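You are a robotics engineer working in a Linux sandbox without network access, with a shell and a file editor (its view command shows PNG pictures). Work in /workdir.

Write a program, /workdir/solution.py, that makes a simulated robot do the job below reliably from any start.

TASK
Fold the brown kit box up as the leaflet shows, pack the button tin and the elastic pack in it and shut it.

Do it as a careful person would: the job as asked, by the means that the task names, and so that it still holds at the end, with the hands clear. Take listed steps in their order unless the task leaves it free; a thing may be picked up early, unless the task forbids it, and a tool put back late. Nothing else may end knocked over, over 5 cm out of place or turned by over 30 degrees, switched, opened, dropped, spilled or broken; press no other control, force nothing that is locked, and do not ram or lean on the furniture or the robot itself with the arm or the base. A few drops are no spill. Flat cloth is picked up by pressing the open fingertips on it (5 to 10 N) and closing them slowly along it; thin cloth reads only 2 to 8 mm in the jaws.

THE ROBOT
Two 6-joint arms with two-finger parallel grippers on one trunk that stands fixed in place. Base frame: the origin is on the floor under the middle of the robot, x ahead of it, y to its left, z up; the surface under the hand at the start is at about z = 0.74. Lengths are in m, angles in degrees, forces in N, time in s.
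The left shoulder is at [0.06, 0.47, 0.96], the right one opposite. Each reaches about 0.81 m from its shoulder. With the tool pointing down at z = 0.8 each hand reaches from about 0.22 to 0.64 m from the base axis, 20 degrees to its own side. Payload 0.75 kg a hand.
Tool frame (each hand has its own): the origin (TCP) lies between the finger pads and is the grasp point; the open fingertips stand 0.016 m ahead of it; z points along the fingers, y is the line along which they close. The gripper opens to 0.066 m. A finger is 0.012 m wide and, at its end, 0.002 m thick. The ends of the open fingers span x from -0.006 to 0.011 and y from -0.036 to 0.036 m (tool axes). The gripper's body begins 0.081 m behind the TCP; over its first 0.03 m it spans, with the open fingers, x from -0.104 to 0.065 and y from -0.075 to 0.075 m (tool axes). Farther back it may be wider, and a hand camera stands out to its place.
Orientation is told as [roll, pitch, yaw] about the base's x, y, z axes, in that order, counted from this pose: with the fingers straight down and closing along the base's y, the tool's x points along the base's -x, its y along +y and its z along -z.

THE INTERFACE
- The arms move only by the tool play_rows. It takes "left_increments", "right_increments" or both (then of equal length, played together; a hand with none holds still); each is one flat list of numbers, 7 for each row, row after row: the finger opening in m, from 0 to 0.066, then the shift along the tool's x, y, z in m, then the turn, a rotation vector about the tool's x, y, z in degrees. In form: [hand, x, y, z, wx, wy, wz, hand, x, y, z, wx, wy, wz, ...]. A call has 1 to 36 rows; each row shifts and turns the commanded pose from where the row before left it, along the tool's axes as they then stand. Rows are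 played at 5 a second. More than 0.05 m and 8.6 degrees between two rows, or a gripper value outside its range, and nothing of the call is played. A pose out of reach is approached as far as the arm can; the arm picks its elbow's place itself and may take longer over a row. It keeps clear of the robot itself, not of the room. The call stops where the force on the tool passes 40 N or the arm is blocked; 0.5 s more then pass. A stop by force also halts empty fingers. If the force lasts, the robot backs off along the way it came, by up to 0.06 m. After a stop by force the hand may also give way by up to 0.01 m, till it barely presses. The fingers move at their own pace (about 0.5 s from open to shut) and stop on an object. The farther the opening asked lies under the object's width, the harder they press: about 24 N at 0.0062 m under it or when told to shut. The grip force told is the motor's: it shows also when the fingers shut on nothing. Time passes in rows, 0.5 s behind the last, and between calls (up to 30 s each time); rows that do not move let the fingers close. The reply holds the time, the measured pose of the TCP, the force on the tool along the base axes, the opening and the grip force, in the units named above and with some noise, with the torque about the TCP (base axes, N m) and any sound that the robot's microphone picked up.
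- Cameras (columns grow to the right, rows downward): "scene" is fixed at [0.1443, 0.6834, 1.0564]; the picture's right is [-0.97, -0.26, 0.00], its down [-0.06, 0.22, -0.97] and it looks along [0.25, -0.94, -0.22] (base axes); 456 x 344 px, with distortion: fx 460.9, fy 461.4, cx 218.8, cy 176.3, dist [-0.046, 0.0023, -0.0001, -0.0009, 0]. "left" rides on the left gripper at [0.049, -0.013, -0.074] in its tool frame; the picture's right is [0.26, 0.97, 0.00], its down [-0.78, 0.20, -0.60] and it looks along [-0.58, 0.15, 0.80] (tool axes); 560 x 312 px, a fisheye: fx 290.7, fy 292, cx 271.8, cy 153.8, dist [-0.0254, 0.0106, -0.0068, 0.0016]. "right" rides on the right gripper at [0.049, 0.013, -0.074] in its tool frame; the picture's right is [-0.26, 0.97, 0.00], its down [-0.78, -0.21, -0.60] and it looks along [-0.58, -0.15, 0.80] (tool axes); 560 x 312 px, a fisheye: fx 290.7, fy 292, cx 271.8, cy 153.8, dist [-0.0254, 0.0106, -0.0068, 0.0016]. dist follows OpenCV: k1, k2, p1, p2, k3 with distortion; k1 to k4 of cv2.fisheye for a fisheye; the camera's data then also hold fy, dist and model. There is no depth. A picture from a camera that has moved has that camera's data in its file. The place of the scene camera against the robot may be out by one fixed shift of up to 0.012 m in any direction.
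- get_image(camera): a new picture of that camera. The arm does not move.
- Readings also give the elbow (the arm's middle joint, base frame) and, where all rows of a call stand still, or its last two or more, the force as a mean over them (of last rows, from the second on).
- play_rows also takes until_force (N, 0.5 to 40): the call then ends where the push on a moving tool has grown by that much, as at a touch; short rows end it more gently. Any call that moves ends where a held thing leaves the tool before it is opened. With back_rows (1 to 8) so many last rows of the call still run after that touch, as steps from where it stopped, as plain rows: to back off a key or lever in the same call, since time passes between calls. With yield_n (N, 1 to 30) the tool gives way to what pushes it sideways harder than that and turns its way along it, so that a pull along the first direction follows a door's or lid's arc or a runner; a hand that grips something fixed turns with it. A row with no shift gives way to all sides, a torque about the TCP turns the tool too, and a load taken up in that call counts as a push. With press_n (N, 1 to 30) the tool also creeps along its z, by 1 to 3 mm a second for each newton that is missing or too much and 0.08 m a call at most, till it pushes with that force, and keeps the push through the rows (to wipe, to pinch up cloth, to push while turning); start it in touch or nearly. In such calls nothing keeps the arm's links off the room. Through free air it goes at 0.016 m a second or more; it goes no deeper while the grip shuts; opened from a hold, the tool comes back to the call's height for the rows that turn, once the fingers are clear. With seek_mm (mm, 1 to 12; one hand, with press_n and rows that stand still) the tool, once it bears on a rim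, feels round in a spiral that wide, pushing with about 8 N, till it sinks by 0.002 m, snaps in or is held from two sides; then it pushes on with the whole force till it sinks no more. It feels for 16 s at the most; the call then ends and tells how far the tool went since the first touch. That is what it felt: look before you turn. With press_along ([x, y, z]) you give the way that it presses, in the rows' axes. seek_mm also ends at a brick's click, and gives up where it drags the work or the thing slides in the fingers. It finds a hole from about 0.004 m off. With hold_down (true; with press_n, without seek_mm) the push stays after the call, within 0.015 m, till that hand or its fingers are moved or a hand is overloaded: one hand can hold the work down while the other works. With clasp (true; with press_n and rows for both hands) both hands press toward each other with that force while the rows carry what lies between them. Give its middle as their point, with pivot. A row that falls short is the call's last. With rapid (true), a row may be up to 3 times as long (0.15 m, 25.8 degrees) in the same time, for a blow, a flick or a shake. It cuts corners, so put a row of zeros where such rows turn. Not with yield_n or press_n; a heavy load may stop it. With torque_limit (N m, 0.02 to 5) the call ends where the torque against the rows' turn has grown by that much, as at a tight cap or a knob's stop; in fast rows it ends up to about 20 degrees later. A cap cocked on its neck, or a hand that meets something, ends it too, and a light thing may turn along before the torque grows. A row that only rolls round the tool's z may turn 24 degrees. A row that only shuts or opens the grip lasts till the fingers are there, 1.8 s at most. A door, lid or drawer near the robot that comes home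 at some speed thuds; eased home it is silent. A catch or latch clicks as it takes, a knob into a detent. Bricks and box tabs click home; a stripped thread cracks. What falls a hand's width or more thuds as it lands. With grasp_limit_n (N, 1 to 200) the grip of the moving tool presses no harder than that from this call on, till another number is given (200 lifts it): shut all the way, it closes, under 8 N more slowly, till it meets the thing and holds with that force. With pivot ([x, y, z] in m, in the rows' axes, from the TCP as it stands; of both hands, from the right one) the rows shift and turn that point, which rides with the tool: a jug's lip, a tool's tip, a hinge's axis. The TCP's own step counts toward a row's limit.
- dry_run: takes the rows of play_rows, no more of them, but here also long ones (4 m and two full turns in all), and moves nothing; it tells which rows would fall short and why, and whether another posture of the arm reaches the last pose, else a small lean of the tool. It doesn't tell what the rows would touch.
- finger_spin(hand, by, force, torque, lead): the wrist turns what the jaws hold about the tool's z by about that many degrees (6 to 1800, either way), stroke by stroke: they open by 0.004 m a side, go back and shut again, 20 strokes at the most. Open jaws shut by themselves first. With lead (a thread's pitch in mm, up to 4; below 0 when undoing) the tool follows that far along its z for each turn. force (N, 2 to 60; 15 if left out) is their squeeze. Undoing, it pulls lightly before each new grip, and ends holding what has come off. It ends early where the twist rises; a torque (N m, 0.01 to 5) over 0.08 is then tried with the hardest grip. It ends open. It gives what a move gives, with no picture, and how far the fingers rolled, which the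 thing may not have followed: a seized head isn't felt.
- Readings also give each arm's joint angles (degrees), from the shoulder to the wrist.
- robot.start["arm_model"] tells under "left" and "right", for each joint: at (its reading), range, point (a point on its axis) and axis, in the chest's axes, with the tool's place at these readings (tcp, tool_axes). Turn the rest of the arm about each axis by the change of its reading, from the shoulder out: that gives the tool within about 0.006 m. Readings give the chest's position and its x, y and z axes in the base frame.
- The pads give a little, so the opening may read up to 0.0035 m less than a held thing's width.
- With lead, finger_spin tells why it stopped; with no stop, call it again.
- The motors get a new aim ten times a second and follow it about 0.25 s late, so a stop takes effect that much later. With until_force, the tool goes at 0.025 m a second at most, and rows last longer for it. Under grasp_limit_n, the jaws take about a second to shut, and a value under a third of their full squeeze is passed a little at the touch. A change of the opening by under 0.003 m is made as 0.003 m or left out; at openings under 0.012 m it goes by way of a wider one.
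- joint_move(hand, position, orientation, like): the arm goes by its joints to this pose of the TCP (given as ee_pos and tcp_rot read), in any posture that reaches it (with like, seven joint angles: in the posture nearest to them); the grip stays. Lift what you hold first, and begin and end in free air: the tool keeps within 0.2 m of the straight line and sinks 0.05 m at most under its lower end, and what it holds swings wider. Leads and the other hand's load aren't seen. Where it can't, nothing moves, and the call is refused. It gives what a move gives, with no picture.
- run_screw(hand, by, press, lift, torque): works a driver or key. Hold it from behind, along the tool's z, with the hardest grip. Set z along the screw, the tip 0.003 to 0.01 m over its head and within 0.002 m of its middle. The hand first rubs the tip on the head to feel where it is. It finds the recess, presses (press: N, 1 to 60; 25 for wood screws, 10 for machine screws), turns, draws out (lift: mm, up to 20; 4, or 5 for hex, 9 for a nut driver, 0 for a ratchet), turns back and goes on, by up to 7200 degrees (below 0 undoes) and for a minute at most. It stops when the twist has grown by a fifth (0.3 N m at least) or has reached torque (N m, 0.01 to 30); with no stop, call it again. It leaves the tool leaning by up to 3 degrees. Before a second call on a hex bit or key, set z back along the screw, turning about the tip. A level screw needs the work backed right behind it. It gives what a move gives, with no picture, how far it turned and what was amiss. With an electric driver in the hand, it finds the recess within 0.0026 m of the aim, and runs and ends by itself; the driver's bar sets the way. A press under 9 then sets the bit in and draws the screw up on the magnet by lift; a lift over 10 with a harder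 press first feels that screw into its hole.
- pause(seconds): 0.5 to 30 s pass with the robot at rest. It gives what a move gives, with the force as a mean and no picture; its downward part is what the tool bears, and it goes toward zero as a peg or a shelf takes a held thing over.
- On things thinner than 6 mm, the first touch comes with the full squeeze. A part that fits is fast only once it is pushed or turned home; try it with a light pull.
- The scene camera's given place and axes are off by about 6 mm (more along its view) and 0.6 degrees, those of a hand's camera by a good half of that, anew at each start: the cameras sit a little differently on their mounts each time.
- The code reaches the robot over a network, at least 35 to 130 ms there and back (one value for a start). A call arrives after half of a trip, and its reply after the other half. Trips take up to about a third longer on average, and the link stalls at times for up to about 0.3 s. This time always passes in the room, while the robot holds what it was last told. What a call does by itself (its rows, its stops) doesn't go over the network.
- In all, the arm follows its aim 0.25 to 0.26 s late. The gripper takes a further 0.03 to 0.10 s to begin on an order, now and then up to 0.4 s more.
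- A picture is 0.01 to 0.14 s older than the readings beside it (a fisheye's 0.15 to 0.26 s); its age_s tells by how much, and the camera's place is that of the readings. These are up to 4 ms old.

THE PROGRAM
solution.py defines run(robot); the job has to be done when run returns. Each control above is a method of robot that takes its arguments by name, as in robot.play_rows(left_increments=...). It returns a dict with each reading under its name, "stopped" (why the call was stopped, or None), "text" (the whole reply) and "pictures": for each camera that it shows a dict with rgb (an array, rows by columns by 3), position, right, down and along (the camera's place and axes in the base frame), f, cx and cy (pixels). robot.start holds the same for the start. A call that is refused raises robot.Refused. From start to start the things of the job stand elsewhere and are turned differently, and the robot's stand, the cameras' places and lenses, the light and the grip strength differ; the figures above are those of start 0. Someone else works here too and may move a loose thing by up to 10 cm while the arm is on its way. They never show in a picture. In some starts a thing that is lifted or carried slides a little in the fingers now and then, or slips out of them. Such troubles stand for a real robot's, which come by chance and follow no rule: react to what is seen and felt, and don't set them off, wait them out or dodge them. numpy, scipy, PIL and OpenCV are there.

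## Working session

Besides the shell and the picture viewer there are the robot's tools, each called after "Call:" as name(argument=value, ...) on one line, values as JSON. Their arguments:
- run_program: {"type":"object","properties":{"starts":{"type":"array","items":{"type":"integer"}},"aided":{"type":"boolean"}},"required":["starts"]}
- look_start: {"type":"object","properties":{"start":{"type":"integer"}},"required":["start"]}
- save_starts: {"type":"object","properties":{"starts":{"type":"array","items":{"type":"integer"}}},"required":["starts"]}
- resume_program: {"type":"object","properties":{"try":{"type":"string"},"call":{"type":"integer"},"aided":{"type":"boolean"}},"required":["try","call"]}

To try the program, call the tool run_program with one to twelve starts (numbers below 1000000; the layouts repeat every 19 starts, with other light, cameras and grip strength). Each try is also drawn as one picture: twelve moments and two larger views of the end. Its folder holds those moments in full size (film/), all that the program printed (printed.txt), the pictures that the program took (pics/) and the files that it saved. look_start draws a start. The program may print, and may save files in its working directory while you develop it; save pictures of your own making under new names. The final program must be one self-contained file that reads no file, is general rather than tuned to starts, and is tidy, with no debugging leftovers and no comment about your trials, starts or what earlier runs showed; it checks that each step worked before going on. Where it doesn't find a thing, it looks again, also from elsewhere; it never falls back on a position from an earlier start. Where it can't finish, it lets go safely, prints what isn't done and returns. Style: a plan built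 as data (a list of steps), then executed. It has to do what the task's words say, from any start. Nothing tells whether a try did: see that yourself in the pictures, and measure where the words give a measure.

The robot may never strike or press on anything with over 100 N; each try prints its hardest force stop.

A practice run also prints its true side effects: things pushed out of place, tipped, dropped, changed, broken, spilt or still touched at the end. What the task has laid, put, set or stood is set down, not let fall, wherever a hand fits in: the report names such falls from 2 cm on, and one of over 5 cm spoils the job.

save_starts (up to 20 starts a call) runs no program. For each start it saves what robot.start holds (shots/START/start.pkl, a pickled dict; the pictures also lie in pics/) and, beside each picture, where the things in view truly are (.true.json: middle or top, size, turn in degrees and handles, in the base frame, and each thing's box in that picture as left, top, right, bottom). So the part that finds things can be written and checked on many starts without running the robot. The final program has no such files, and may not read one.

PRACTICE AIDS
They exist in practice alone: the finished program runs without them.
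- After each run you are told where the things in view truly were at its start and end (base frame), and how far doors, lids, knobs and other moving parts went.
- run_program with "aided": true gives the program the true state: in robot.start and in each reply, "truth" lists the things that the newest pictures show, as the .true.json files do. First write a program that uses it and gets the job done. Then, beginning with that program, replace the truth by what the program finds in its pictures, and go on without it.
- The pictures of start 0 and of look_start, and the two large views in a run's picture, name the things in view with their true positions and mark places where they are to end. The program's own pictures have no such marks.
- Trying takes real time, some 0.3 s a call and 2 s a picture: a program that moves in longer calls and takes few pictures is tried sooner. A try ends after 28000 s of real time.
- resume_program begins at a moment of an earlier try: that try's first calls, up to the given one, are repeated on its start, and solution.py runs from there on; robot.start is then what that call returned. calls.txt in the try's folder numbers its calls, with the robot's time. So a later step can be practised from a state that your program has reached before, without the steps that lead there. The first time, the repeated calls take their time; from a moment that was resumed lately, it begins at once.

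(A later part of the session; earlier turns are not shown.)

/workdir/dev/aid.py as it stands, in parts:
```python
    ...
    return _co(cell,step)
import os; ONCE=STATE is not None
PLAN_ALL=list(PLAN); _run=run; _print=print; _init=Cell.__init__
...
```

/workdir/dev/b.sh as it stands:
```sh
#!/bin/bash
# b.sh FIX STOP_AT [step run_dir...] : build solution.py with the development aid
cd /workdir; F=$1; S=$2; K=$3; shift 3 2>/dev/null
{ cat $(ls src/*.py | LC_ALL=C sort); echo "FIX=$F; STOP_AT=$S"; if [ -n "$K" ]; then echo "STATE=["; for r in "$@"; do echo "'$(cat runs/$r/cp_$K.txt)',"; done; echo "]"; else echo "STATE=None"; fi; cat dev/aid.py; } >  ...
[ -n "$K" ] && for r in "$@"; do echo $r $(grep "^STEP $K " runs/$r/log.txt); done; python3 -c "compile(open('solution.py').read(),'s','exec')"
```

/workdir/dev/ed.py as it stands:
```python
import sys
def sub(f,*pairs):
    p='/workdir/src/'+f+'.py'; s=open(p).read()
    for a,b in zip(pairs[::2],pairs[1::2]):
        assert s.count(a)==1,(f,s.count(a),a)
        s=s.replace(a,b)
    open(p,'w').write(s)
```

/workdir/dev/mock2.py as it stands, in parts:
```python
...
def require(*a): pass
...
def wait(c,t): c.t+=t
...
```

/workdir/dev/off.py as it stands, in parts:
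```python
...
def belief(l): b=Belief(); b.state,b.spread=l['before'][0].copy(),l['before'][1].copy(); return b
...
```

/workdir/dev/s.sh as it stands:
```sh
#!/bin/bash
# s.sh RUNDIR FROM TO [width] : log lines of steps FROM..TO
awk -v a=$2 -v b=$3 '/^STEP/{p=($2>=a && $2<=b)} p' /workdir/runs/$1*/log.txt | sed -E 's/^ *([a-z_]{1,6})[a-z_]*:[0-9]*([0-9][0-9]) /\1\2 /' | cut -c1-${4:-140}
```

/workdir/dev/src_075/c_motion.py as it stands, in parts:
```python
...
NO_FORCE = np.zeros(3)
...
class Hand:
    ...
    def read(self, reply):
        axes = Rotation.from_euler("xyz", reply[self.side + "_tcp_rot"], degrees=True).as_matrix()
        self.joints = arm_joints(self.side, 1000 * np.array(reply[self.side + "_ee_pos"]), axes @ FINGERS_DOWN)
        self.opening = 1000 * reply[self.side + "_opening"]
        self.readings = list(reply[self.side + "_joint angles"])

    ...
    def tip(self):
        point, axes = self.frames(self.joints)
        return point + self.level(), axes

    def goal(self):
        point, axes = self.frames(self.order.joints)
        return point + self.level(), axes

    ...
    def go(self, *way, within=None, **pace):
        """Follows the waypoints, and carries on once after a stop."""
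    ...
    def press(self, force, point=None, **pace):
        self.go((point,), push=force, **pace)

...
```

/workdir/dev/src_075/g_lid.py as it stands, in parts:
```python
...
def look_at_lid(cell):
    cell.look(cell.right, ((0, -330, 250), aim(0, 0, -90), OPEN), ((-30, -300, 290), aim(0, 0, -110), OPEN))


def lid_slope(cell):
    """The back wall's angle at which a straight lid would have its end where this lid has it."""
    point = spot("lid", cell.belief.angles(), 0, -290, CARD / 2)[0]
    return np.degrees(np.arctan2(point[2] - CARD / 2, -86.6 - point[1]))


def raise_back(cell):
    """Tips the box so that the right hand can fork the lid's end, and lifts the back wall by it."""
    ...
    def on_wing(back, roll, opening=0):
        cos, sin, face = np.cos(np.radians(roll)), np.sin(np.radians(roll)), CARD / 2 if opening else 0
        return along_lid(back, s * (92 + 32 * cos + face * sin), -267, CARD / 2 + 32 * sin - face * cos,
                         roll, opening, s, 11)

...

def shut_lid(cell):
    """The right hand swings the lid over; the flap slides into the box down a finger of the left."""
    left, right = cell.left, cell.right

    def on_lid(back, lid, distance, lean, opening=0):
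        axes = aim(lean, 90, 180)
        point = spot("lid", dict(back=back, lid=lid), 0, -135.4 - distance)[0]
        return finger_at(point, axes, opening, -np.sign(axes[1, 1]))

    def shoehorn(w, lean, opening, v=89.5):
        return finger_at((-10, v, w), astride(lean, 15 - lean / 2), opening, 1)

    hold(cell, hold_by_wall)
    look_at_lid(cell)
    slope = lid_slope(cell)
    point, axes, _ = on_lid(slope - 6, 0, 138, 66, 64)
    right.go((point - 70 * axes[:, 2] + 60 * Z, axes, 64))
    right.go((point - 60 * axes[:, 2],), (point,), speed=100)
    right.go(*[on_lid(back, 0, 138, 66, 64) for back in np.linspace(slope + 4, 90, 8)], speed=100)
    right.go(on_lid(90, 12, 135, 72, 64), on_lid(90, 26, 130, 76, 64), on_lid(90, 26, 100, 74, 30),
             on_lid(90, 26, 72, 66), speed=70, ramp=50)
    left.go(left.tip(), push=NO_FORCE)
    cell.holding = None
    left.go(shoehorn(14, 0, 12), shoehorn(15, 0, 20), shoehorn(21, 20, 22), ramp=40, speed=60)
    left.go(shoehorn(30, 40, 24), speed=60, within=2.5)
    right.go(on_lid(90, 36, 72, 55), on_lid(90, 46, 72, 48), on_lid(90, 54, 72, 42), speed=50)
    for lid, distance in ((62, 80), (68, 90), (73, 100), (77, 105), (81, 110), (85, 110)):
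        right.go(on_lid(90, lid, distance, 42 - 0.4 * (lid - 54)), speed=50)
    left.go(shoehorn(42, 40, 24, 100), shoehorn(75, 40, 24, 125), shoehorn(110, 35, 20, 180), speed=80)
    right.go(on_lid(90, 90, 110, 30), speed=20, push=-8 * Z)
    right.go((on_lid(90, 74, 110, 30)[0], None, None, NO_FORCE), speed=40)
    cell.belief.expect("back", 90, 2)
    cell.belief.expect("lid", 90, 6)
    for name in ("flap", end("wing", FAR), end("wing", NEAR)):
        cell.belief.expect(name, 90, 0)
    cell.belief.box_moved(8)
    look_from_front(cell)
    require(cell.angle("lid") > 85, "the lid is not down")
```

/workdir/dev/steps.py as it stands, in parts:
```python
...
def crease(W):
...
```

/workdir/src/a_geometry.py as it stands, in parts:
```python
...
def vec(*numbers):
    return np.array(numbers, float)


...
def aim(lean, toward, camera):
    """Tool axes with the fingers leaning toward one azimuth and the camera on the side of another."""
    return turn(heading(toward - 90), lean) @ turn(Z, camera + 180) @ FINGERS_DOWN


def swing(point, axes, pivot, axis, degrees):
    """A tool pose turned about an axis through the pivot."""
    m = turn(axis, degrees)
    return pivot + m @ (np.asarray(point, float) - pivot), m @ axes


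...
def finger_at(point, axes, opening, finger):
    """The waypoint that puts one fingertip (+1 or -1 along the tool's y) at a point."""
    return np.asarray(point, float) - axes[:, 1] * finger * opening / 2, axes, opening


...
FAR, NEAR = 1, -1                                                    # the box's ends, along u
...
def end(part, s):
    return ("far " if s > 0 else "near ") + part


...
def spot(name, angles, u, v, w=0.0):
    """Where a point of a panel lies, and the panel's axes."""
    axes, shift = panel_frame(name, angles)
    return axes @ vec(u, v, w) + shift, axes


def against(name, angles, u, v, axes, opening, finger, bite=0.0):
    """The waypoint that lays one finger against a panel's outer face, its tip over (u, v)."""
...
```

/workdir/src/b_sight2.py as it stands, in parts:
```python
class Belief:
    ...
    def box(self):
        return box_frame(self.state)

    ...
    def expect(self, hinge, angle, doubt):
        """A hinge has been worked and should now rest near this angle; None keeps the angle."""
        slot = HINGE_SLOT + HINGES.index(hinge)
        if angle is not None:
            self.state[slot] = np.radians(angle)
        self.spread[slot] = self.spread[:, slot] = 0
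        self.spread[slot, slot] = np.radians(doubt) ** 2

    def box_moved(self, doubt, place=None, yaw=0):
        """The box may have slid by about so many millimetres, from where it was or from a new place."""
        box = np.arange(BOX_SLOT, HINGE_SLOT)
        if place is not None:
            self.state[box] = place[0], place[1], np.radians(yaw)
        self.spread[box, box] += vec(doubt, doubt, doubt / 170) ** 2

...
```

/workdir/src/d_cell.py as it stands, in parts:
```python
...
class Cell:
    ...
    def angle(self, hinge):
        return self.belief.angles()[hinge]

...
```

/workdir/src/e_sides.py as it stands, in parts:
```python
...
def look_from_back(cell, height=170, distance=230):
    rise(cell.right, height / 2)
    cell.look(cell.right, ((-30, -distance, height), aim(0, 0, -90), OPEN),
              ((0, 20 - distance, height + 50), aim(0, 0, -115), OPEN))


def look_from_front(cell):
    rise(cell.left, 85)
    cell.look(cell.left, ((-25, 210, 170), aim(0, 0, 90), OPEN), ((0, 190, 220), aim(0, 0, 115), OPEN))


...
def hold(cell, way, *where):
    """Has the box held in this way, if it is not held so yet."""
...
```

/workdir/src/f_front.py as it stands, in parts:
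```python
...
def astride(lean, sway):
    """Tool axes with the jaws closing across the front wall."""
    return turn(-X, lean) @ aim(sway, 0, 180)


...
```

```bash
cd /workdir; cp -r src dev/src_083; python3 - <<'E'
import sys; sys.path.insert(0,'dev')
from ed import sub
s=open('src/g_lid.py').read()
i=s.index('def shut_lid')
s=s[:i]+'''def on_lid(back, lid, distance, lean, opening=0):
    """The waypoint with the right hand's lower fingertip on the lid's outside, this far from its crease."""
    axes = aim(lean, 90, 180)
    point = spot("lid", dict(back=back, lid=lid), 0, -135.4 - distance)[0]
    return finger_at(point, axes, opening, -np.sign(axes[1, 1]))


def bearing_down(lid, distance):
    return on_lid(90, lid, distance, np.interp(lid, (26, 36, 54, 90), (66, 55, 42, 28)))


def shoehorn(v, w, lean, opening):
    """The waypoint with one finger of the left hand before the front wall and the other in the box."""
    return finger_at((-10, v, w), astride(lean, 15 - lean / 2), opening, 1)


def expect_lid(cell, back, lid, doubt):
    cell.belief.expect("back", back, doubt)
    cell.belief.expect("lid", lid, doubt)
    cell.belief.box_moved(doubt / 3)


def swing_lid_up(cell):
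    """Forks the open lid and swings it past upright; the left hand then turns from holding to guiding."""
    left, right = cell.left, cell.right
    hold(cell, hold_by_wall)
    look_at_lid(cell)
    slope = lid_slope(cell)
    point, axes, _ = on_lid(slope - 6, 0, 138, 66, 64)
    right.go((point - 70 * axes[:, 2] + 60 * Z, axes, 64))
    expect_lid(cell, 45, 15, 15)
    right.go((point - 60 * axes[:, 2],), (point,), speed=100)
    right.go(*[on_lid(back, 0, 138, 66, 64) for back in np.linspace(slope + 4, 90, 8)], speed=100)
    right.go(on_lid(90, 12, 135, 72, 64), on_lid(90, 26, 130, 76, 64), on_lid(90, 26, 100, 74, 30),
             bearing_down(26, 72), speed=70, ramp=50)
    left.go(left.tip(), push=NO_FORCE)
    cell.holding = None
    left.go(shoehorn(89.5, 14, 0, 12), shoehorn(89.5, 15, 0, 20), shoehorn(89.5, 21, 20, 22), ramp=40, speed=60)
    left.go(shoehorn(89.5, 30, 40, 24), speed=60, within=2.5)


def catch_lid(cell):
    """Puts the left hand in place as a guide, and the right behind a lid that stands half open."""
    left, right, back, lid = cell.left, cell.right, cell.angle("back"), cell.angle("lid")
    left.go(shoehorn(150, 110, 40, 30), shoehorn(130, 60, 40, 30))
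    left.go(shoehorn(95, 30, 40, 30), shoehorn(89.5, 30, 40, 24), speed=50, within=2.5)
    point, axes, _ = on_lid(back, lid, 72, np.interp(back + lid, (116, 144), (66, 42)))
    right.go((point - 70 * axes[:, 2] - 30 * Y, axes, 0), (point - 15 * axes[:, 2] - 10 * Y,))
    expect_lid(cell, None, None, 12)
    right.go((point,), on_lid((back + 90) / 2, lid, 72, 60), bearing_down(max(lid, 26), 72), speed=60)


def tuck_flap(cell, start):
    """Bears the lid down; the flap slides into the box down the left hand's finger, which is then drawn out."""
    left, right = cell.left, cell.right

    def bear(*stages):
        for lid, distance in stages:
            if lid > start:
                right.go(bearing_down(lid, distance), speed=50)
                require(np.linalg.norm(right.tip()[0] - right.goal()[0]) < 14, "the lid is held up")

    bear((40, 72), (54, 72))
    expect_lid(cell, 75, 50, 15)
    bear((59, 76))
    left.go(shoehorn(89, 37, 24, 17), speed=40, spin=20, ramp=20)
    bear((66, 88), (72, 98), (77, 105), (81, 110), (84, 110))
    expect_lid(cell, 88, 80, 8)
    left.go(shoehorn(93, 48, 24, 17), shoehorn(115, 80, 28, 17), shoehorn(180, 110, 35, 17), speed=80)


def shut_lid(cell):
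    """Takes the lid from wherever it stands to shut, with the wings and the flap inside."""
    right = cell.right
    if cell.attempt:
        look_at_lid(cell)
    start = cell.angle("lid")
    if cell.angle("back") + start < 55:
        swing_lid_up(cell)
    elif start < 77:
        catch_lid(cell)
    else:
        right.go((bearing_down(start, 110)[0] + (0, -20, 50), *bearing_down(start, 110)[1:]))
    if start < 77:
        tuck_flap(cell, start)
    right.go(bearing_down(90, 110), speed=20, push=-8 * Z)
    home = right.tip()[0][2] < 56
    right.go((bearing_down(74, 110)[0], None, None, NO_FORCE), speed=40)
    require(home, "the lid does not go down")
    cell.belief.expect("back", 90, 2)
    cell.belief.expect("lid", 90, 6)
    for name in ("flap", end("wing", FAR), end("wing", NEAR)):
        cell.belief.expect(name, 90, 0)
    cell.belief.box_moved(8)
    look_from_front(cell)
    require(cell.angle("back") + cell.angle("lid") > 173, "the lid has come up again")
'''
open('src/g_lid.py','w').write(s)
E
dev/b.sh 0 99 22 082_start14 082_start17 082_start9 082_start0; python3 dev/mock2.py 2>&1 | tail -3
```

```text
082_start14 STEP 22 shut the lid call 488 t 683
082_start17 STEP 22 shut the lid call 493 t 706
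082_start9 STEP 22 shut the lid call 489 t 689
082_start0 STEP 22 shut the lid call 494 t 713
```

Call:
resume_program(try="082_start17", call=493, aided=true)

```text
start 17: the program ran to its end; ended at 764 s after 43 calls; force stops 1, the hardest at 40 N; side effects: none; picture: runs/084_start17/film.png
truly, at the start (base frame, m): brown kit box middle [0.358, -0.217, 0.741], turned -171.0 degrees; button tin middle [0.419, 0.142, 0.755], turned 48.0 degrees; brown kit box inside top [0.358, -0.219, 0.743], turned -171.0 degrees; elastic pack middle [0.361, 0.202, 0.755], turned 39.0 degrees; notions tray middle [0.39, 0.172, 0.746], turned 44.0 degrees; brown kit box inner wall middle [0.333, -0.052, 0.741], turned to -0.0 degrees (shut 90.0, open 0.0); brown kit box wall top middle [0.337, -0.08, 0.741], turned to -0.0 degrees (shut 90.0, open 0.0); brown kit box front wall middle [0.341, -0.107, 0.741], turned to -0.0 degrees (shut 90.0, open 0.0); brown kit box back wall middle [0.374, -0.327, 0.741], turned to -0.0 degrees (shut 90.0, open 0.0); brown kit box left front ear middle [0.461, -0.088, 0.741], turned to -0.0 degrees (shut 90.0, open 0.0); brown kit box right side middle [0.238, -0.235, 0.741], turned to 0.0 degrees (shut 90.0, open 0.0); brown kit box right back ear middle [0.255, -0.345, 0.741], turned to 0.0 degrees (shut 90.0, open 0.0); brown kit box left side middle [0.478, -0.199, 0.741], turned to 0.0 degrees (shut 90.0, open 0.0); brown kit box right front ear middle [0.222, -0.124, 0.741], turned to -0.0 degrees (shut 90.0, open 0.0); brown kit box left back ear middle [0.494, -0.309, 0.741], turned to 0.0 degrees (shut 90.0, open 0.0); brown kit box lid middle [0.39, -0.432, 0.741], turned to 0.0 degrees (shut 90.0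, open 0.0)
truly, at the end (base frame, m): brown kit box middle [0.349, -0.125, 0.741], turned -173.0 degrees; button tin middle [0.387, -0.106, 0.753], turned -82.0 degrees; brown kit box inside top [0.35, -0.127, 0.743], turned -173.0 degrees; elastic pack middle [0.311, -0.117, 0.753], turned -84.0 degrees; brown kit box lid flap middle [0.372, -0.302, 0.932], turned to 84.6 degrees (shut 90.0, open 0.0); brown kit box lid middle [0.369, -0.282, 0.849], turned to 18.4 degrees (shut 90.0, open 0.0); brown kit box right lid wing middle [0.274, -0.279, 0.86], turned to 82.5 degrees (shut 90.0, open 0.0); brown kit box left lid wing middle [0.46, -0.255, 0.86], turned to 86.5 degrees (shut 90.0, open 0.0); brown kit box wall top middle [0.339, -0.042, 0.79], turned to 91.1 degrees (shut 90.0, open 0.0); notions tray middle [0.39, 0.172, 0.746], turned 44.0 degrees; brown kit box front wall middle [0.338, -0.039, 0.766], turned to 89.4 degrees (shut 90.0, open 0.0); brown kit box inner wall middle [0.339, -0.046, 0.766], turned to 88.1 degrees (shut 90.0, open 0.0); brown kit box back wall middle [0.363, -0.228, 0.759], turned to 44.5 degrees (shut 90.0, open 0.0); brown kit box right back ear middle [0.291, -0.217, 0.766], turned to 88.1 degrees (shut 90.0, open 0.0); brown kit box left back ear middle [0.429, -0.199, 0.766], turned to 89.0 degrees (shut 90.0, open 0.0); brown kit box left side middle [0.445, -0.113, 0.766], turned to 89.4 degrees (shut 90.0, open 0.0)
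truly, parts that move: brown kit box inner wall turns from 90 (shut) to 0 (open) degrees: -0 at the start, -0 to 109.4 on the way, 88.1 at the end; brown kit box wall top turns from 90 (shut) to 0 (open) degrees: -0 at the start, -0 to 99.6 on the way, 91.1 at the end; brown kit box front wall turns from 90 (shut) to 0 (open) degrees: -0 at the start, -0 to 90.5 on the way, 89.4 at the end; brown kit box back wall turns from 90 (shut) to 0 (open) degrees: -0 at the start, -2.4 to 90.8 on the way, 44.5 at the end; brown kit box left front ear turns from 90 (shut) to 0 (open) degrees: -0 at the start, -23.8 to 146.5 on the way, 89.6 at the end; brown kit box right side turns from 90 (shut) to 0 (open) degrees: 0 at the start, 0 to 152.4 on the way, 89.8 at the end; brown kit box right back ear turns from 90 (shut) to 0 (open) degrees: 0 at the start, -51 to 150.8 on the way, 88.1 at the end; brown kit box left side turns from 90 (shut) to 0 (open) degrees: 0 at the start, -0.6 to 144.7 on the way, 89.4 at the end
shut the lid: the lid is held up
Not done: shut the lid
```

```bash
cd /workdir; dev/s.sh 084_start17 22 22 150 | grep -v TEXT | tail -n +10| head -24; dev/s.sh 082_start17 22 22 150 | grep -v TEXT | sed -n 13,17p
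```

```text
swing_39 r [0 -59 113] e [0 -3 -2] f [-2 -1 2] g0.0 B=90 beN=90 Lid=20
swing_41 l [-12 89 13] e [-1 3 1] f [1 -1 -3] g8.6 box 342 -116 0 Lid=18 but[381 -104 753 -89 0] ela[305 -104 753 -91 0]
swing_43 l [-8 84 20] e [2 5 -5] f [7 -10 -6] g20.2 box 344 -116 0 but[384 -104 753 -90 0]
swing_44 l [-9 81 39] e [1 0 2] f [8 -6 -8] g24.6 box 343 -121 0 Lid=22 but[383 -107 753 -90 0] ela[306 -109 753 -91 0]
bear65 r [5 -44 105] e [5 -3 -1] f [-1 -4 -6] g0.0 tilt 2 Lid=36
bear65 r [12 -39 98] e [12 -10 5] f [-2 -11 4] g0.0 box 349 -117 4 beN=96 beF=96 Lid=41 but[388 -101 753 -86 0] ela[312 -108 753 -87 0]
PRINT shut the lid: the lid is held up
<lambda>:1681 r [15 -40 100] e [3 -1 2] f [-1 -1 -2] g0.0 box 351 -118 6 beN=98 beF=98 wN=83
<lambda>:1682 r [16 -64 126] e [2 -1 0] f [6 4 -4] g14.1 box 351 -121 7 B=84 beF=89 Lid=28 but[388 -103 753 -83 0] ela[313 -113 753 -85 0]
<lambda>:1684 r [1 -261 200] e [1 -1 0] f [1 0 -6] g14.1 B=46 beN=88 Lid=19
<lambda>:1681 l [-19 75 45] e [-4 -3 3] f [7 -8 -6] g24.4 box 349 -125 7 but[387 -106 753 -82 0] ela[311 -117 753 -84 0]
<lambda>:1682 l [-18 96 72] e [-2 -2 0] f [6 -8 -6] g38.5
<lambda>:1683 l [-18 97 119] e [-2 -1 -1] f [0 0 -6] g38.5
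<lambda>:1684 l [0 232 199] e [0 2 -1] f [0 2 -6] g38.5
PRINT Not done: shut the lid
END t 764 I=88 T=91 F=89 B=44 feF=90 sN=90 beN=88 sF=89 feN=90 beF=89 Lid=18 wN=82 Fl=85 wF=86
shut_l30 l [-11 79 39] e [-1 -1 1] f [-2 6 0] g24.4 box 343 -121 1 Lid=23 but[382 -109 753 -88 0] ela[306 -112 753 -90 0]
shut_l31 r [4 -30 96] e [4 -1 2] f [-5 -6 2] g0.0 box 346 -122 3 Lid=51 wN=88 but[385 -108 753 -86 0]
shut_l33 r [4 -21 89] e [4 -4 0] f [-5 -9 5] g0.0 Lid=60
shut_l33 r [7 -9 87] e [7 -5 2] f [-4 -9 6] g0.0 box 348 -122 4 Lid=65 Fl=98 ela[310 -114 753 -87 0]
shut_l33 r [11 -1 85] e [11 -10 4] f [-6 -15 10] g0.0 box 351 -119 5 beF=93 Lid=67 Fl=101 but[390 -105 753 -84 0] ela[313 -112 753 -86 0]
```

```bash
cd /workdir; python3 - <<'E'
import sys; sys.path.insert(0,'dev')
from ed import sub
sub('g_lid',
'''    hold(cell, hold_by_wall)
    look_from_back(cell)
    axes = aim(50, 90, 180)
    finger = -np.sign(axes[1, 1])
    under = finger_at((0, -320, 8), axes, 60, finger)[0]
    right.go((under - 130 * axes[:, 2], axes, 60))
    left.press(NO_FORCE)
    grip = left.goal()

    def tipped(angle):
        return swing(*grip, vec(0, 88, 0), -X, angle)

    def lifting(angle):
        opening = np.interp(angle, (10, 45), (60, 40))
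        return against("lid", dict(back=angle), 0, -318, aim(min(50, 92 - angle), 90, 180), opening, finger)

    left.go(tipped(5), tipped(10), spin=15)
    right.go((under,), speed=90)
    left.go(tipped(5), tipped(0), spin=20)
    left.press(-22 * Z)
    cell.belief.box_moved(3)
    cell.belief.expect("back", 30, 12)
    cell.belief.expect("lid", 2, 4)
    right.go(*map(lifting, (8, 16, 24)), speed=70)
    right.go(*map(lifting, range(32, 89, 8)), speed=100)
    cell.wait(1)
''','''    axes = aim(50, 90, 180)
    finger = -np.sign(axes[1, 1])

    def lifting(angle, opening=None):
        opening = opening or np.interp(angle, (10, 45), (60, 40))
        return against("lid", dict(back=angle), 0, -318, aim(min(50, 92 - angle), 90, 180), opening, finger)

    hold(cell, hold_by_wall)
    (look_at_lid if cell.angle("back") else look_from_back)(cell)
    slope = lid_slope(cell)
    under = lifting(slope - 5, 60)[0] if slope > 10 else finger_at((0, -320, 8), axes, 60, finger)[0]
    right.go((under - 130 * axes[:, 2], axes, 60))
    if slope > 10:
        right.go((under,), speed=90)
    else:
        left.press(NO_FORCE)
        tipped = [swing(*left.goal(), vec(0, 88, 0), -X, angle) for angle in (0, 5, 10)]
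        left.go(*tipped[1:], spin=15)
        right.go((under,), speed=90)
        left.go(*tipped[1::-1], spin=20)
        left.press(-22 * Z)
    cell.belief.box_moved(3)
    cell.belief.expect("back", 30, 12)
    cell.belief.expect("lid", 2, 4)
    right.go(*[lifting(angle) for angle in (8, 16, 24, 32, 40) if angle > slope or angle == 40], speed=80)
    right.go(*map(lifting, range(48, 89, 8)), speed=100)
    cell.wait(1)
''',
'''def fold_wing(cell, s, from_fork=False):
    """Grips a wing from the lid's end and rolls it well past square."""
''','''def fold_wing(cell, s):
    """Grips a wing from the lid's end and rolls it well past square.

    The flat near wing lies too close to the robot; the fork that has raised the lid slides along to it.
    """
''',
'''    if from_fork:
        first''','''    if s == FAR or cell.attempt:
        hold(cell, hold_by_wall)
        look_at_lid(cell)
    if s == NEAR and cell.angle(name) < 45:
        if cell.attempt:
            raise_back(cell)
        first''',
'''    else:
        hold(cell, hold_by_wall)
        look_at_lid(cell)
        first = back''','''    else:
        first = back''',
'''    right.go(*[on_wing(back, roll) for roll in (113, 120, 128, 135, 143, 152)], spin=25)
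''','''    most = 160 + 3 * min(cell.attempt, 2)
    right.go(*[on_wing(back, roll) for roll in np.linspace(113, most, 7)], spin=25)
''',
'''    require(cell.angle(name) > 76, "the wing has sprung back")''','''    require(cell.angle(name) > 85.5, "the wing has sprung back")''')
sub('i_plan','fold_wing, (NEAR, True)),','fold_wing, (NEAR,), 4),','fold_wing, (FAR,)),','fold_wing, (FAR,), 4),')
E
sed -i 's/^import os; ONCE=STATE is not None/import os; ONCE=False/' dev/aid.py
dev/b.sh 0 99 15 082_start0 082_start15 082_start17 082_start14; cat dev/mock2.py | head -30
```

```text
082_start0 STEP 15 raise the back wall call 332 t 443
082_start15 STEP 15 raise the back wall call 380 t 464
082_start17 STEP 15 raise the back wall call 341 t 455
082_start14 STEP 15 raise the back wall call 337 t 428
"""runs src without the robot: reach and joint margins. args: start numbers"""
import sys,pickle,glob,json,traceback
exec(compile(''.join(open(f).read() for f in sorted(glob.glob('/workdir/src/*.py'))),'src','exec'))
def require(*a): pass
st={}
def play(c,moves):
    c.just_looked=None
    for h,os_ in moves.items():
        f=[x for x in traceback.extract_stack() if x.name not in('go','press','back_off','look','rise','play','settle','together')][-1]
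        for o in os_:
            p,R,ax,pt=arm_pose(h.side,o.joints); q=np.degrees(o.joints); tip=p+R@TIP
            low=min((p+R@vec(x,y,z))[2] for x in(-104,65) for y in(-75,75) for z in(-81,-111))-740
            for k,v,bad in (('q4',q[4],q[4]<18),('q4hi',-q[4],q[4]>120),('D',-np.linalg.norm(pt[3]-pt[0]),np.linalg.norm(pt[3]-pt[0])>580),('low',low,low<20),('q5',-abs(q[5]),abs(q[5])>165),('q3',-abs(q[3]),abs(q[3])>150),('x',tip[0],tip[0]<240 and tip[2]<860)):
                if bad: key='%s %s %s'%(f.name,h.side[0],k); st[key]=min(st.get(key,999),v)
        h.order=os_[-1]; h.joints=h.order.joints; h.opening=h.order.opening; c.t+=len(os_)*.2+.7
Cell.play=play; Cell.view=lambda c,h:None; Belief.observe=lambda b,v:True; holds=lambda *a:True
def wait(c,t): c.t+=t
Cell.wait=wait; Hand.anchor=lambda h:None
for s in map(int,sys.argv[1:]):
    T={}
    for cam in ('scene','left','right'):
        t=json.load(open(f'/workdir/shots/{s}/pics/000_{cam}.true.json')); T.update({x['name']:x for x in (t if isinstance(t,list) else t['things'])})
    class Rob: start=pickle.load(open(f'/workdir/shots/{s}/start.pkl','rb'))
    b=T['brown kit box']; Belief.find=lambda B,*a:B.box_moved(1,1000*np.array(b['centre']),b['yaw']%360-180) or True
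    find_thing=lambda c,v,th:(*(1000*np.array(T[th.name]['centre'][:2])),T[th.name]['yaw'])
    c=Cell(Rob); c.t=0; c.clicks=0; st.clear()
    for step in PLAN:
        try: step.action(c,*step.arguments)
        except Trouble as e: print(s,step.title,e)
    clear_hands(c)
```

Call:
resume_program(try="082_start0", call=332, aided=true)

```text
start 0: the program ran to its end; ended at 842 s after 265 calls; force stops 0; side effects: none; picture: runs/085_start0/film.png
truly, at the start (base frame, m): brown kit box middle [0.327, -0.231, 0.741], turned 178.0 degrees; button tin middle [0.308, 0.124, 0.755], turned -98.0 degrees; brown kit box inside top [0.327, -0.232, 0.743], turned 178.0 degrees; elastic pack middle [0.39, 0.106, 0.755], turned -107.0 degrees; brown kit box left side middle [0.448, -0.234, 0.741], turned to 0.0 degrees (shut 90.0, open 0.0); brown kit box back wall middle [0.324, -0.342, 0.741], turned to -0.0 degrees (shut 90.0, open 0.0); brown kit box front wall middle [0.33, -0.12, 0.741], turned to -0.0 degrees (shut 90.0, open 0.0); brown kit box left back ear middle [0.445, -0.345, 0.741], turned to 0.0 degrees (shut 90.0, open 0.0); brown kit box left front ear middle [0.451, -0.122, 0.741], turned to -0.0 degrees (shut 90.0, open 0.0); notions tray middle [0.349, 0.115, 0.746], turned -102.0 degrees; brown kit box wall top middle [0.331, -0.092, 0.741], turned to -0.0 degrees (shut 90.0, open 0.0); brown kit box right side middle [0.206, -0.227, 0.741], turned to 0.0 degrees (shut 90.0, open 0.0); brown kit box inner wall middle [0.332, -0.064, 0.741], turned to -0.0 degrees (shut 90.0, open 0.0); brown kit box right back ear middle [0.203, -0.338, 0.741], turned to 0.0 degrees (shut 90.0, open 0.0); brown kit box right front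 ear middle [0.21, -0.115, 0.741], turned to -0.0 degrees (shut 90.0, open 0.0); brown kit box lid middle [0.321, -0.448, 0.741], turned to 0.0 degrees (shut 90.0, open 0.0)
truly, at the end (base frame, m): brown kit box middle [0.352, -0.109, 0.741], turned -174.0 degrees; notions tray middle [0.349, 0.115, 0.746], turned -102.0 degrees; brown kit box wall top middle [0.343, -0.025, 0.79], turned to 92.2 degrees (shut 90.0, open 0.0); brown kit box front wall middle [0.342, -0.022, 0.766], turned to 89.4 degrees (shut 90.0, open 0.0); brown kit box lid flap middle [0.344, -0.034, 0.774], turned to 88.1 degrees (shut 90.0, open 0.0); brown kit box back wall middle [0.362, -0.196, 0.766], turned to 87.3 degrees (shut 90.0, open 0.0); brown kit box lid middle [0.353, -0.116, 0.792], turned to 91.3 degrees (shut 90.0, open 0.0); brown kit box right lid wing middle [0.261, -0.122, 0.774], turned to 88.7 degrees (shut 90.0, open 0.0); brown kit box right side middle [0.256, -0.119, 0.766], turned to 90.1 degrees (shut 90.0, open 0.0); brown kit box left side middle [0.448, -0.098, 0.766], turned to 89.7 degrees (shut 90.0, open 0.0); kit box leaflet middle [0.65, -0.13, 0.873], turned -105.0 degrees; yellow t-shirt middle [0.659, 0.265, 0.776], its own corners (two of the hem, then the upper outer ends) [[0.655, 0.344, 0.745], [0.663, 0.272, 0.745], [0.561, 0.216, 0.745], [0.736, 0.32, 0.745]], the middle of its top edge [0.636, 0.181, 0.749], 21% lying open; laundry tray middle [0.65, 0.268, 0.777], turned 180.0 degrees
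truly, parts that move: brown kit box left side turns from 90 (shut) to 0 (open) degrees: 0 at the start, 0 to 147.8 on the way, 89.7 at the end; brown kit box back wall turns from 90 (shut) to 0 (open) degrees: -0 at the start, -1.7 to 90.5 on the way, 87.3 at the end; brown kit box front wall turns from 90 (shut) to 0 (open) degrees: -0 at the start, -0 to 90.5 on the way, 89.4 at the end; brown kit box left back ear turns from 90 (shut) to 0 (open) degrees: 0 at the start, -32.4 to 150.4 on the way, 89.4 at the end; brown kit box left front ear turns from 90 (shut) to 0 (open) degrees: -0 at the start, -32.4 to 145.6 on the way, 89.6 at the end; brown kit box wall top turns from 90 (shut) to 0 (open) degrees: -0 at the start, -0 to 99.5 on the way, 92.2 at the end; brown kit box right side turns from 90 (shut) to 0 (open) degrees: 0 at the start, 0 to 153 on the way, 90.1 at the end; brown kit box inner wall turns from 90 (shut) to 0 (open) degrees: -0 at the start, -0 to 109.1 on the way, 86.9 at the end
shut the lid: the lid is held up
The box is folded, packed and shut.
```

```bash
cd /workdir; d=$(ls -d runs/085_start0*); awk '/^STEP 16/,/^STEP 19/' $d/log.txt | grep -oE "PRINT.*|STOP.*|(wN|wF|Fl)=-?[0-9]+|(wN|wF|Fl) [0-9]+/[0-9]+" | tr '\n' ' '; echo; dev/s.sh 085_start0 22 22 150 | grep -v TEXT | tail -n +13| head -24
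```

```text
wN=103 wN=148 Fl=-22 wN=89 Fl=-10 wF=103 wF=147 Fl=-19 wF=88 Fl=-10 Fl=124 Fl=142 Fl=85 Fl 82/85 
swing_52 l [-10 80 35] e [0 -1 -2] f [6 -8 -5] g24.6
bear73 r [3 -44 106] e [3 -3 -1] f [-1 -5 -5] g0.0 Lid=36
bear73 r [3 -32 94] e [3 -3 0] f [0 -3 -3] g0.0 Lid=50
bear73 r [3 -26 90] e [3 -3 -1] f [-6 -6 3] g0.0 Lid=56
tuck_f79 l [-7 85 36] e [3 3 -4] f [0 3 -6] g15.9 box 340 -111 2 Fl=91 but[377 -100 753 91 0]
bear73 r [4 -10 88] e [4 -4 0] f [-7 -8 2] g0.0 box 342 -110 3 Lid=62 Fl=102
bear73 r [3 3 82] e [3 -3 0] f [-6 -9 3] g0.0 Lid=70 Fl=105
bear73 r [4 11 77] e [4 -5 2] f [-8 -12 7] g0.0 Lid=74
bear73 r [10 15 73] e [10 -6 4] f [-4 -14 9] g0.0 box 348 -108 3 Lid=76 Fl=103 but[384 -97 753 93 0] ela[308 -96 753 93 0]
bear73 r [11 16 71] e [11 -6 7] f [-8 -16 14] g0.0 Lid=78
PRINT shut the lid: the lid is held up
<lambda>:1689 r [12 17 72] e [1 1 1] f [0 0 -2] g0.0 box 348 -110 4 B=88 Lid=81
<lambda>:1690 r [11 -2 101] e [-1 0 -1] f [7 7 -4] g14.1 box 348 -117 4 Fl=96 but[383 -103 753 94 0] ela[308 -105 753 95 0]
<lambda>:1691 r [12 -2 119] e [0 -1 -1] f [-2 -1 -6] g14.1
<lambda>:1692 r [0 -260 201] e [0 0 1] f [1 2 -5] g14.1 B=86
<lambda>:1689 l [-9 80 41] e [0 0 0] f [-6 9 1] g17.4 box 348 -119 4 B=46 Lid=44 Fl=86
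<lambda>:1690 l [-12 95 70] e [-1 1 -3] f [5 -9 -4] g31.5
<lambda>:1691 l [-11 94 117] e [0 0 -3] f [0 0 -6] g31.5
<lambda>:1692 l [1 231 200] e [1 1 0] f [-2 2 -4] g31.5
look_a89 r [-1 -331 251] e [-1 -1 1] f [-1 1 -6] g66.0
LOOK 14 r ok 170 171 err [1. 2.8 -0.5] Fl 82/86~1 I 90/87~0 Lid 47/44~3 B 43/46~3
catch_58 l [-10 118 70] e [0 -1 0] f [-5 6 4] g31.5 beF=88
catch_59 l [-9 80 38] e [1 0 1] f [-6 8 4] g24.3
catch_61 r [0 -149 111] e [0 0 -2] f [2 0 3] g0.0
```

```bash
cd /workdir; dev/s.sh 085_start0 22 22 150 | grep -v TEXT | tail -n +37| head -24; dev/s.sh 083_start14 22 22 150 | grep -v TEXT | tail -n 9
```

```text
catch_63 r [2 -36 100] e [2 -1 -1] f [-1 -2 -6] g0.0 box 348 -115 4 B=80 Lid=60
bear73 r [2 -29 94] e [2 0 1] f [-3 -3 0] g0.0 B=83 Lid=63
bear73 r [1 -23 91] e [1 -1 0] f [-7 -6 2] g0.0 B=85 Lid=66
tuck_f79 l [-9 82 38] e [1 0 -3] f [0 0 -6] g16.2
bear73 r [3 -10 89] e [3 -3 1] f [-7 -7 4] g0.0 box 349 -113 5 B=89 beF=90 Fl=100 but[385 -99 753 94 0] ela[309 -102 753 95 0]
bear73 r [3 2 83] e [3 -4 1] f [-6 -9 3] g0.0 Lid=70 Fl=105
bear73 r [4 11 77] e [4 -4 2] f [-6 -10 5] g0.0 Lid=74
bear73 r [9 15 73] e [9 -7 4] f [-6 -14 10] g0.0 box 355 -111 6 Lid=77 but[390 -96 753 95 0] ela[314 -100 753 96 0]
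bear73 r [10 16 68] e [10 -7 5] f [-7 -14 10] g0.0 Lid=80 Fl=101
tuck_f82 l [-8 172 114] e [2 -1 -1] f [6 -8 -3] g17.4 box 352 -108 6 Lid=82 Fl=95 but[388 -93 753 96 0]
shut_l99 r [-1 21 47] e [-1 -3 -5] f [-4 -5 5] g0.0 Lid=93 Fl=87 ela[311 -98 753 97 0]
shut_l01 r [0 18 80] e [0 -1 -2] f [-2 -1 -6] g0.0 B=87 Lid=91
look_f95 l [-25 211 170] e [0 1 0] f [-6 9 -2] g65.7
LOOK 15 l ok 264 315 err [-3.1 -2.1 0.2] Lid 87/91~1 I 90/87~0
<lambda>:1689 r [2 13 82] e [0 -1 0] f [-5 -4 1] g0.0
<lambda>:1690 r [1 -3 113] e [0 1 0] f [6 6 -4] g14.1
<lambda>:1691 r [1 -4 119] e [0 -1 -1] f [-1 0 -7] g14.1
<lambda>:1692 r [1 -261 200] e [1 -1 0] f [-1 0 -4] g14.1
<lambda>:1689 l [-15 205 171] e [0 0 0] f [0 1 -2] g65.7
<lambda>:1690 l [-16 205 205] e [-1 0 -1] f [0 1 -4] g65.7
<lambda>:1692 l [1 230 199] e [1 0 -1] f [6 -10 1] g65.7
PRINT The box is folded, packed and shut.
END t 842 sF=90 B=87 F=89 beF=89 feF=90 T=92 sN=90 I=87 beN=89 feN=90 Lid=91 wF=88 wN=89 Fl=88
<lambda>:1623 r [-3 17 80] e [0 0 0] f [0 0 2] g0.0
<lambda>:1624 r [-4 0 109] e [0 0 -1] f [6 5 -4] g14.1
<lambda>:1625 r [-3 -1 119] e [2 0 -1] f [-1 0 -6] g14.1
<lambda>:1626 r [0 -261 201] e [0 -1 1] f [0 1 -4] g14.1
<lambda>:1623 l [-13 211 171] e [0 -1 0] f [-6 9 -1] g65.7
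<lambda>:1624 l [-14 211 205] e [-1 1 -1] f [0 0 -6] g65.7
<lambda>:1626 l [0 230 199] e [0 0 -1] f [7 -10 0] g65.7
PRINT The box is folded, packed and shut.
END t 758 sN=90 I=86 B=88 F=89 beN=90 T=93 sF=90 feN=90 beF=90 feF=90 Lid=94 wN=88 wF=88 Fl=85
```

```bash
cd /workdir; python3 - <<'E'
import sys; sys.path.insert(0,'dev')
from ed import sub
sub('g_lid','''    bear((66, 88), (72, 98), (77, 105), (81, 110), (84, 110))
''','''    bear((66, 88), (72, 98), (77, 105))
    left.go(shoehorn(90, 37, 35, 19), speed=40, spin=20, ramp=20)
    bear((81, 110), (84, 110))
''','shoehorn(93, 48, 24, 17), shoehorn(115, 80, 28, 17), shoehorn(180, 110, 35, 17)','shoehorn(97, 47, 35, 19), shoehorn(120, 78, 35, 19), shoehorn(180, 110, 35, 19)',
'if cell.angle("back") else look_from_back','if cell.angle("back") > 5 else look_from_back')
sub('h_pack','[((place[0], 170, 75), put)], [(place + 75 * Z,)]','[((place[0], 165, 70), put)], [(place + 70 * Z,)]')
E
dev/b.sh 0 99; cat dev/sum.sh
```

```text
#!/bin/bash
# sum.sh RUN : key lines of each start of a run
cd /workdir; for d in runs/$1_*; do echo "== $d"; grep -E "^(PRINT|STOP|SHORT|CRASH|FIXED|END|HEARD|THING|LOOK.*(FAIL|~)|STEP)" $d/log.txt | awk '/^STEP/{s=$2; next} {print s": "$0}' | cut -c1-${2:-170}; done
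```

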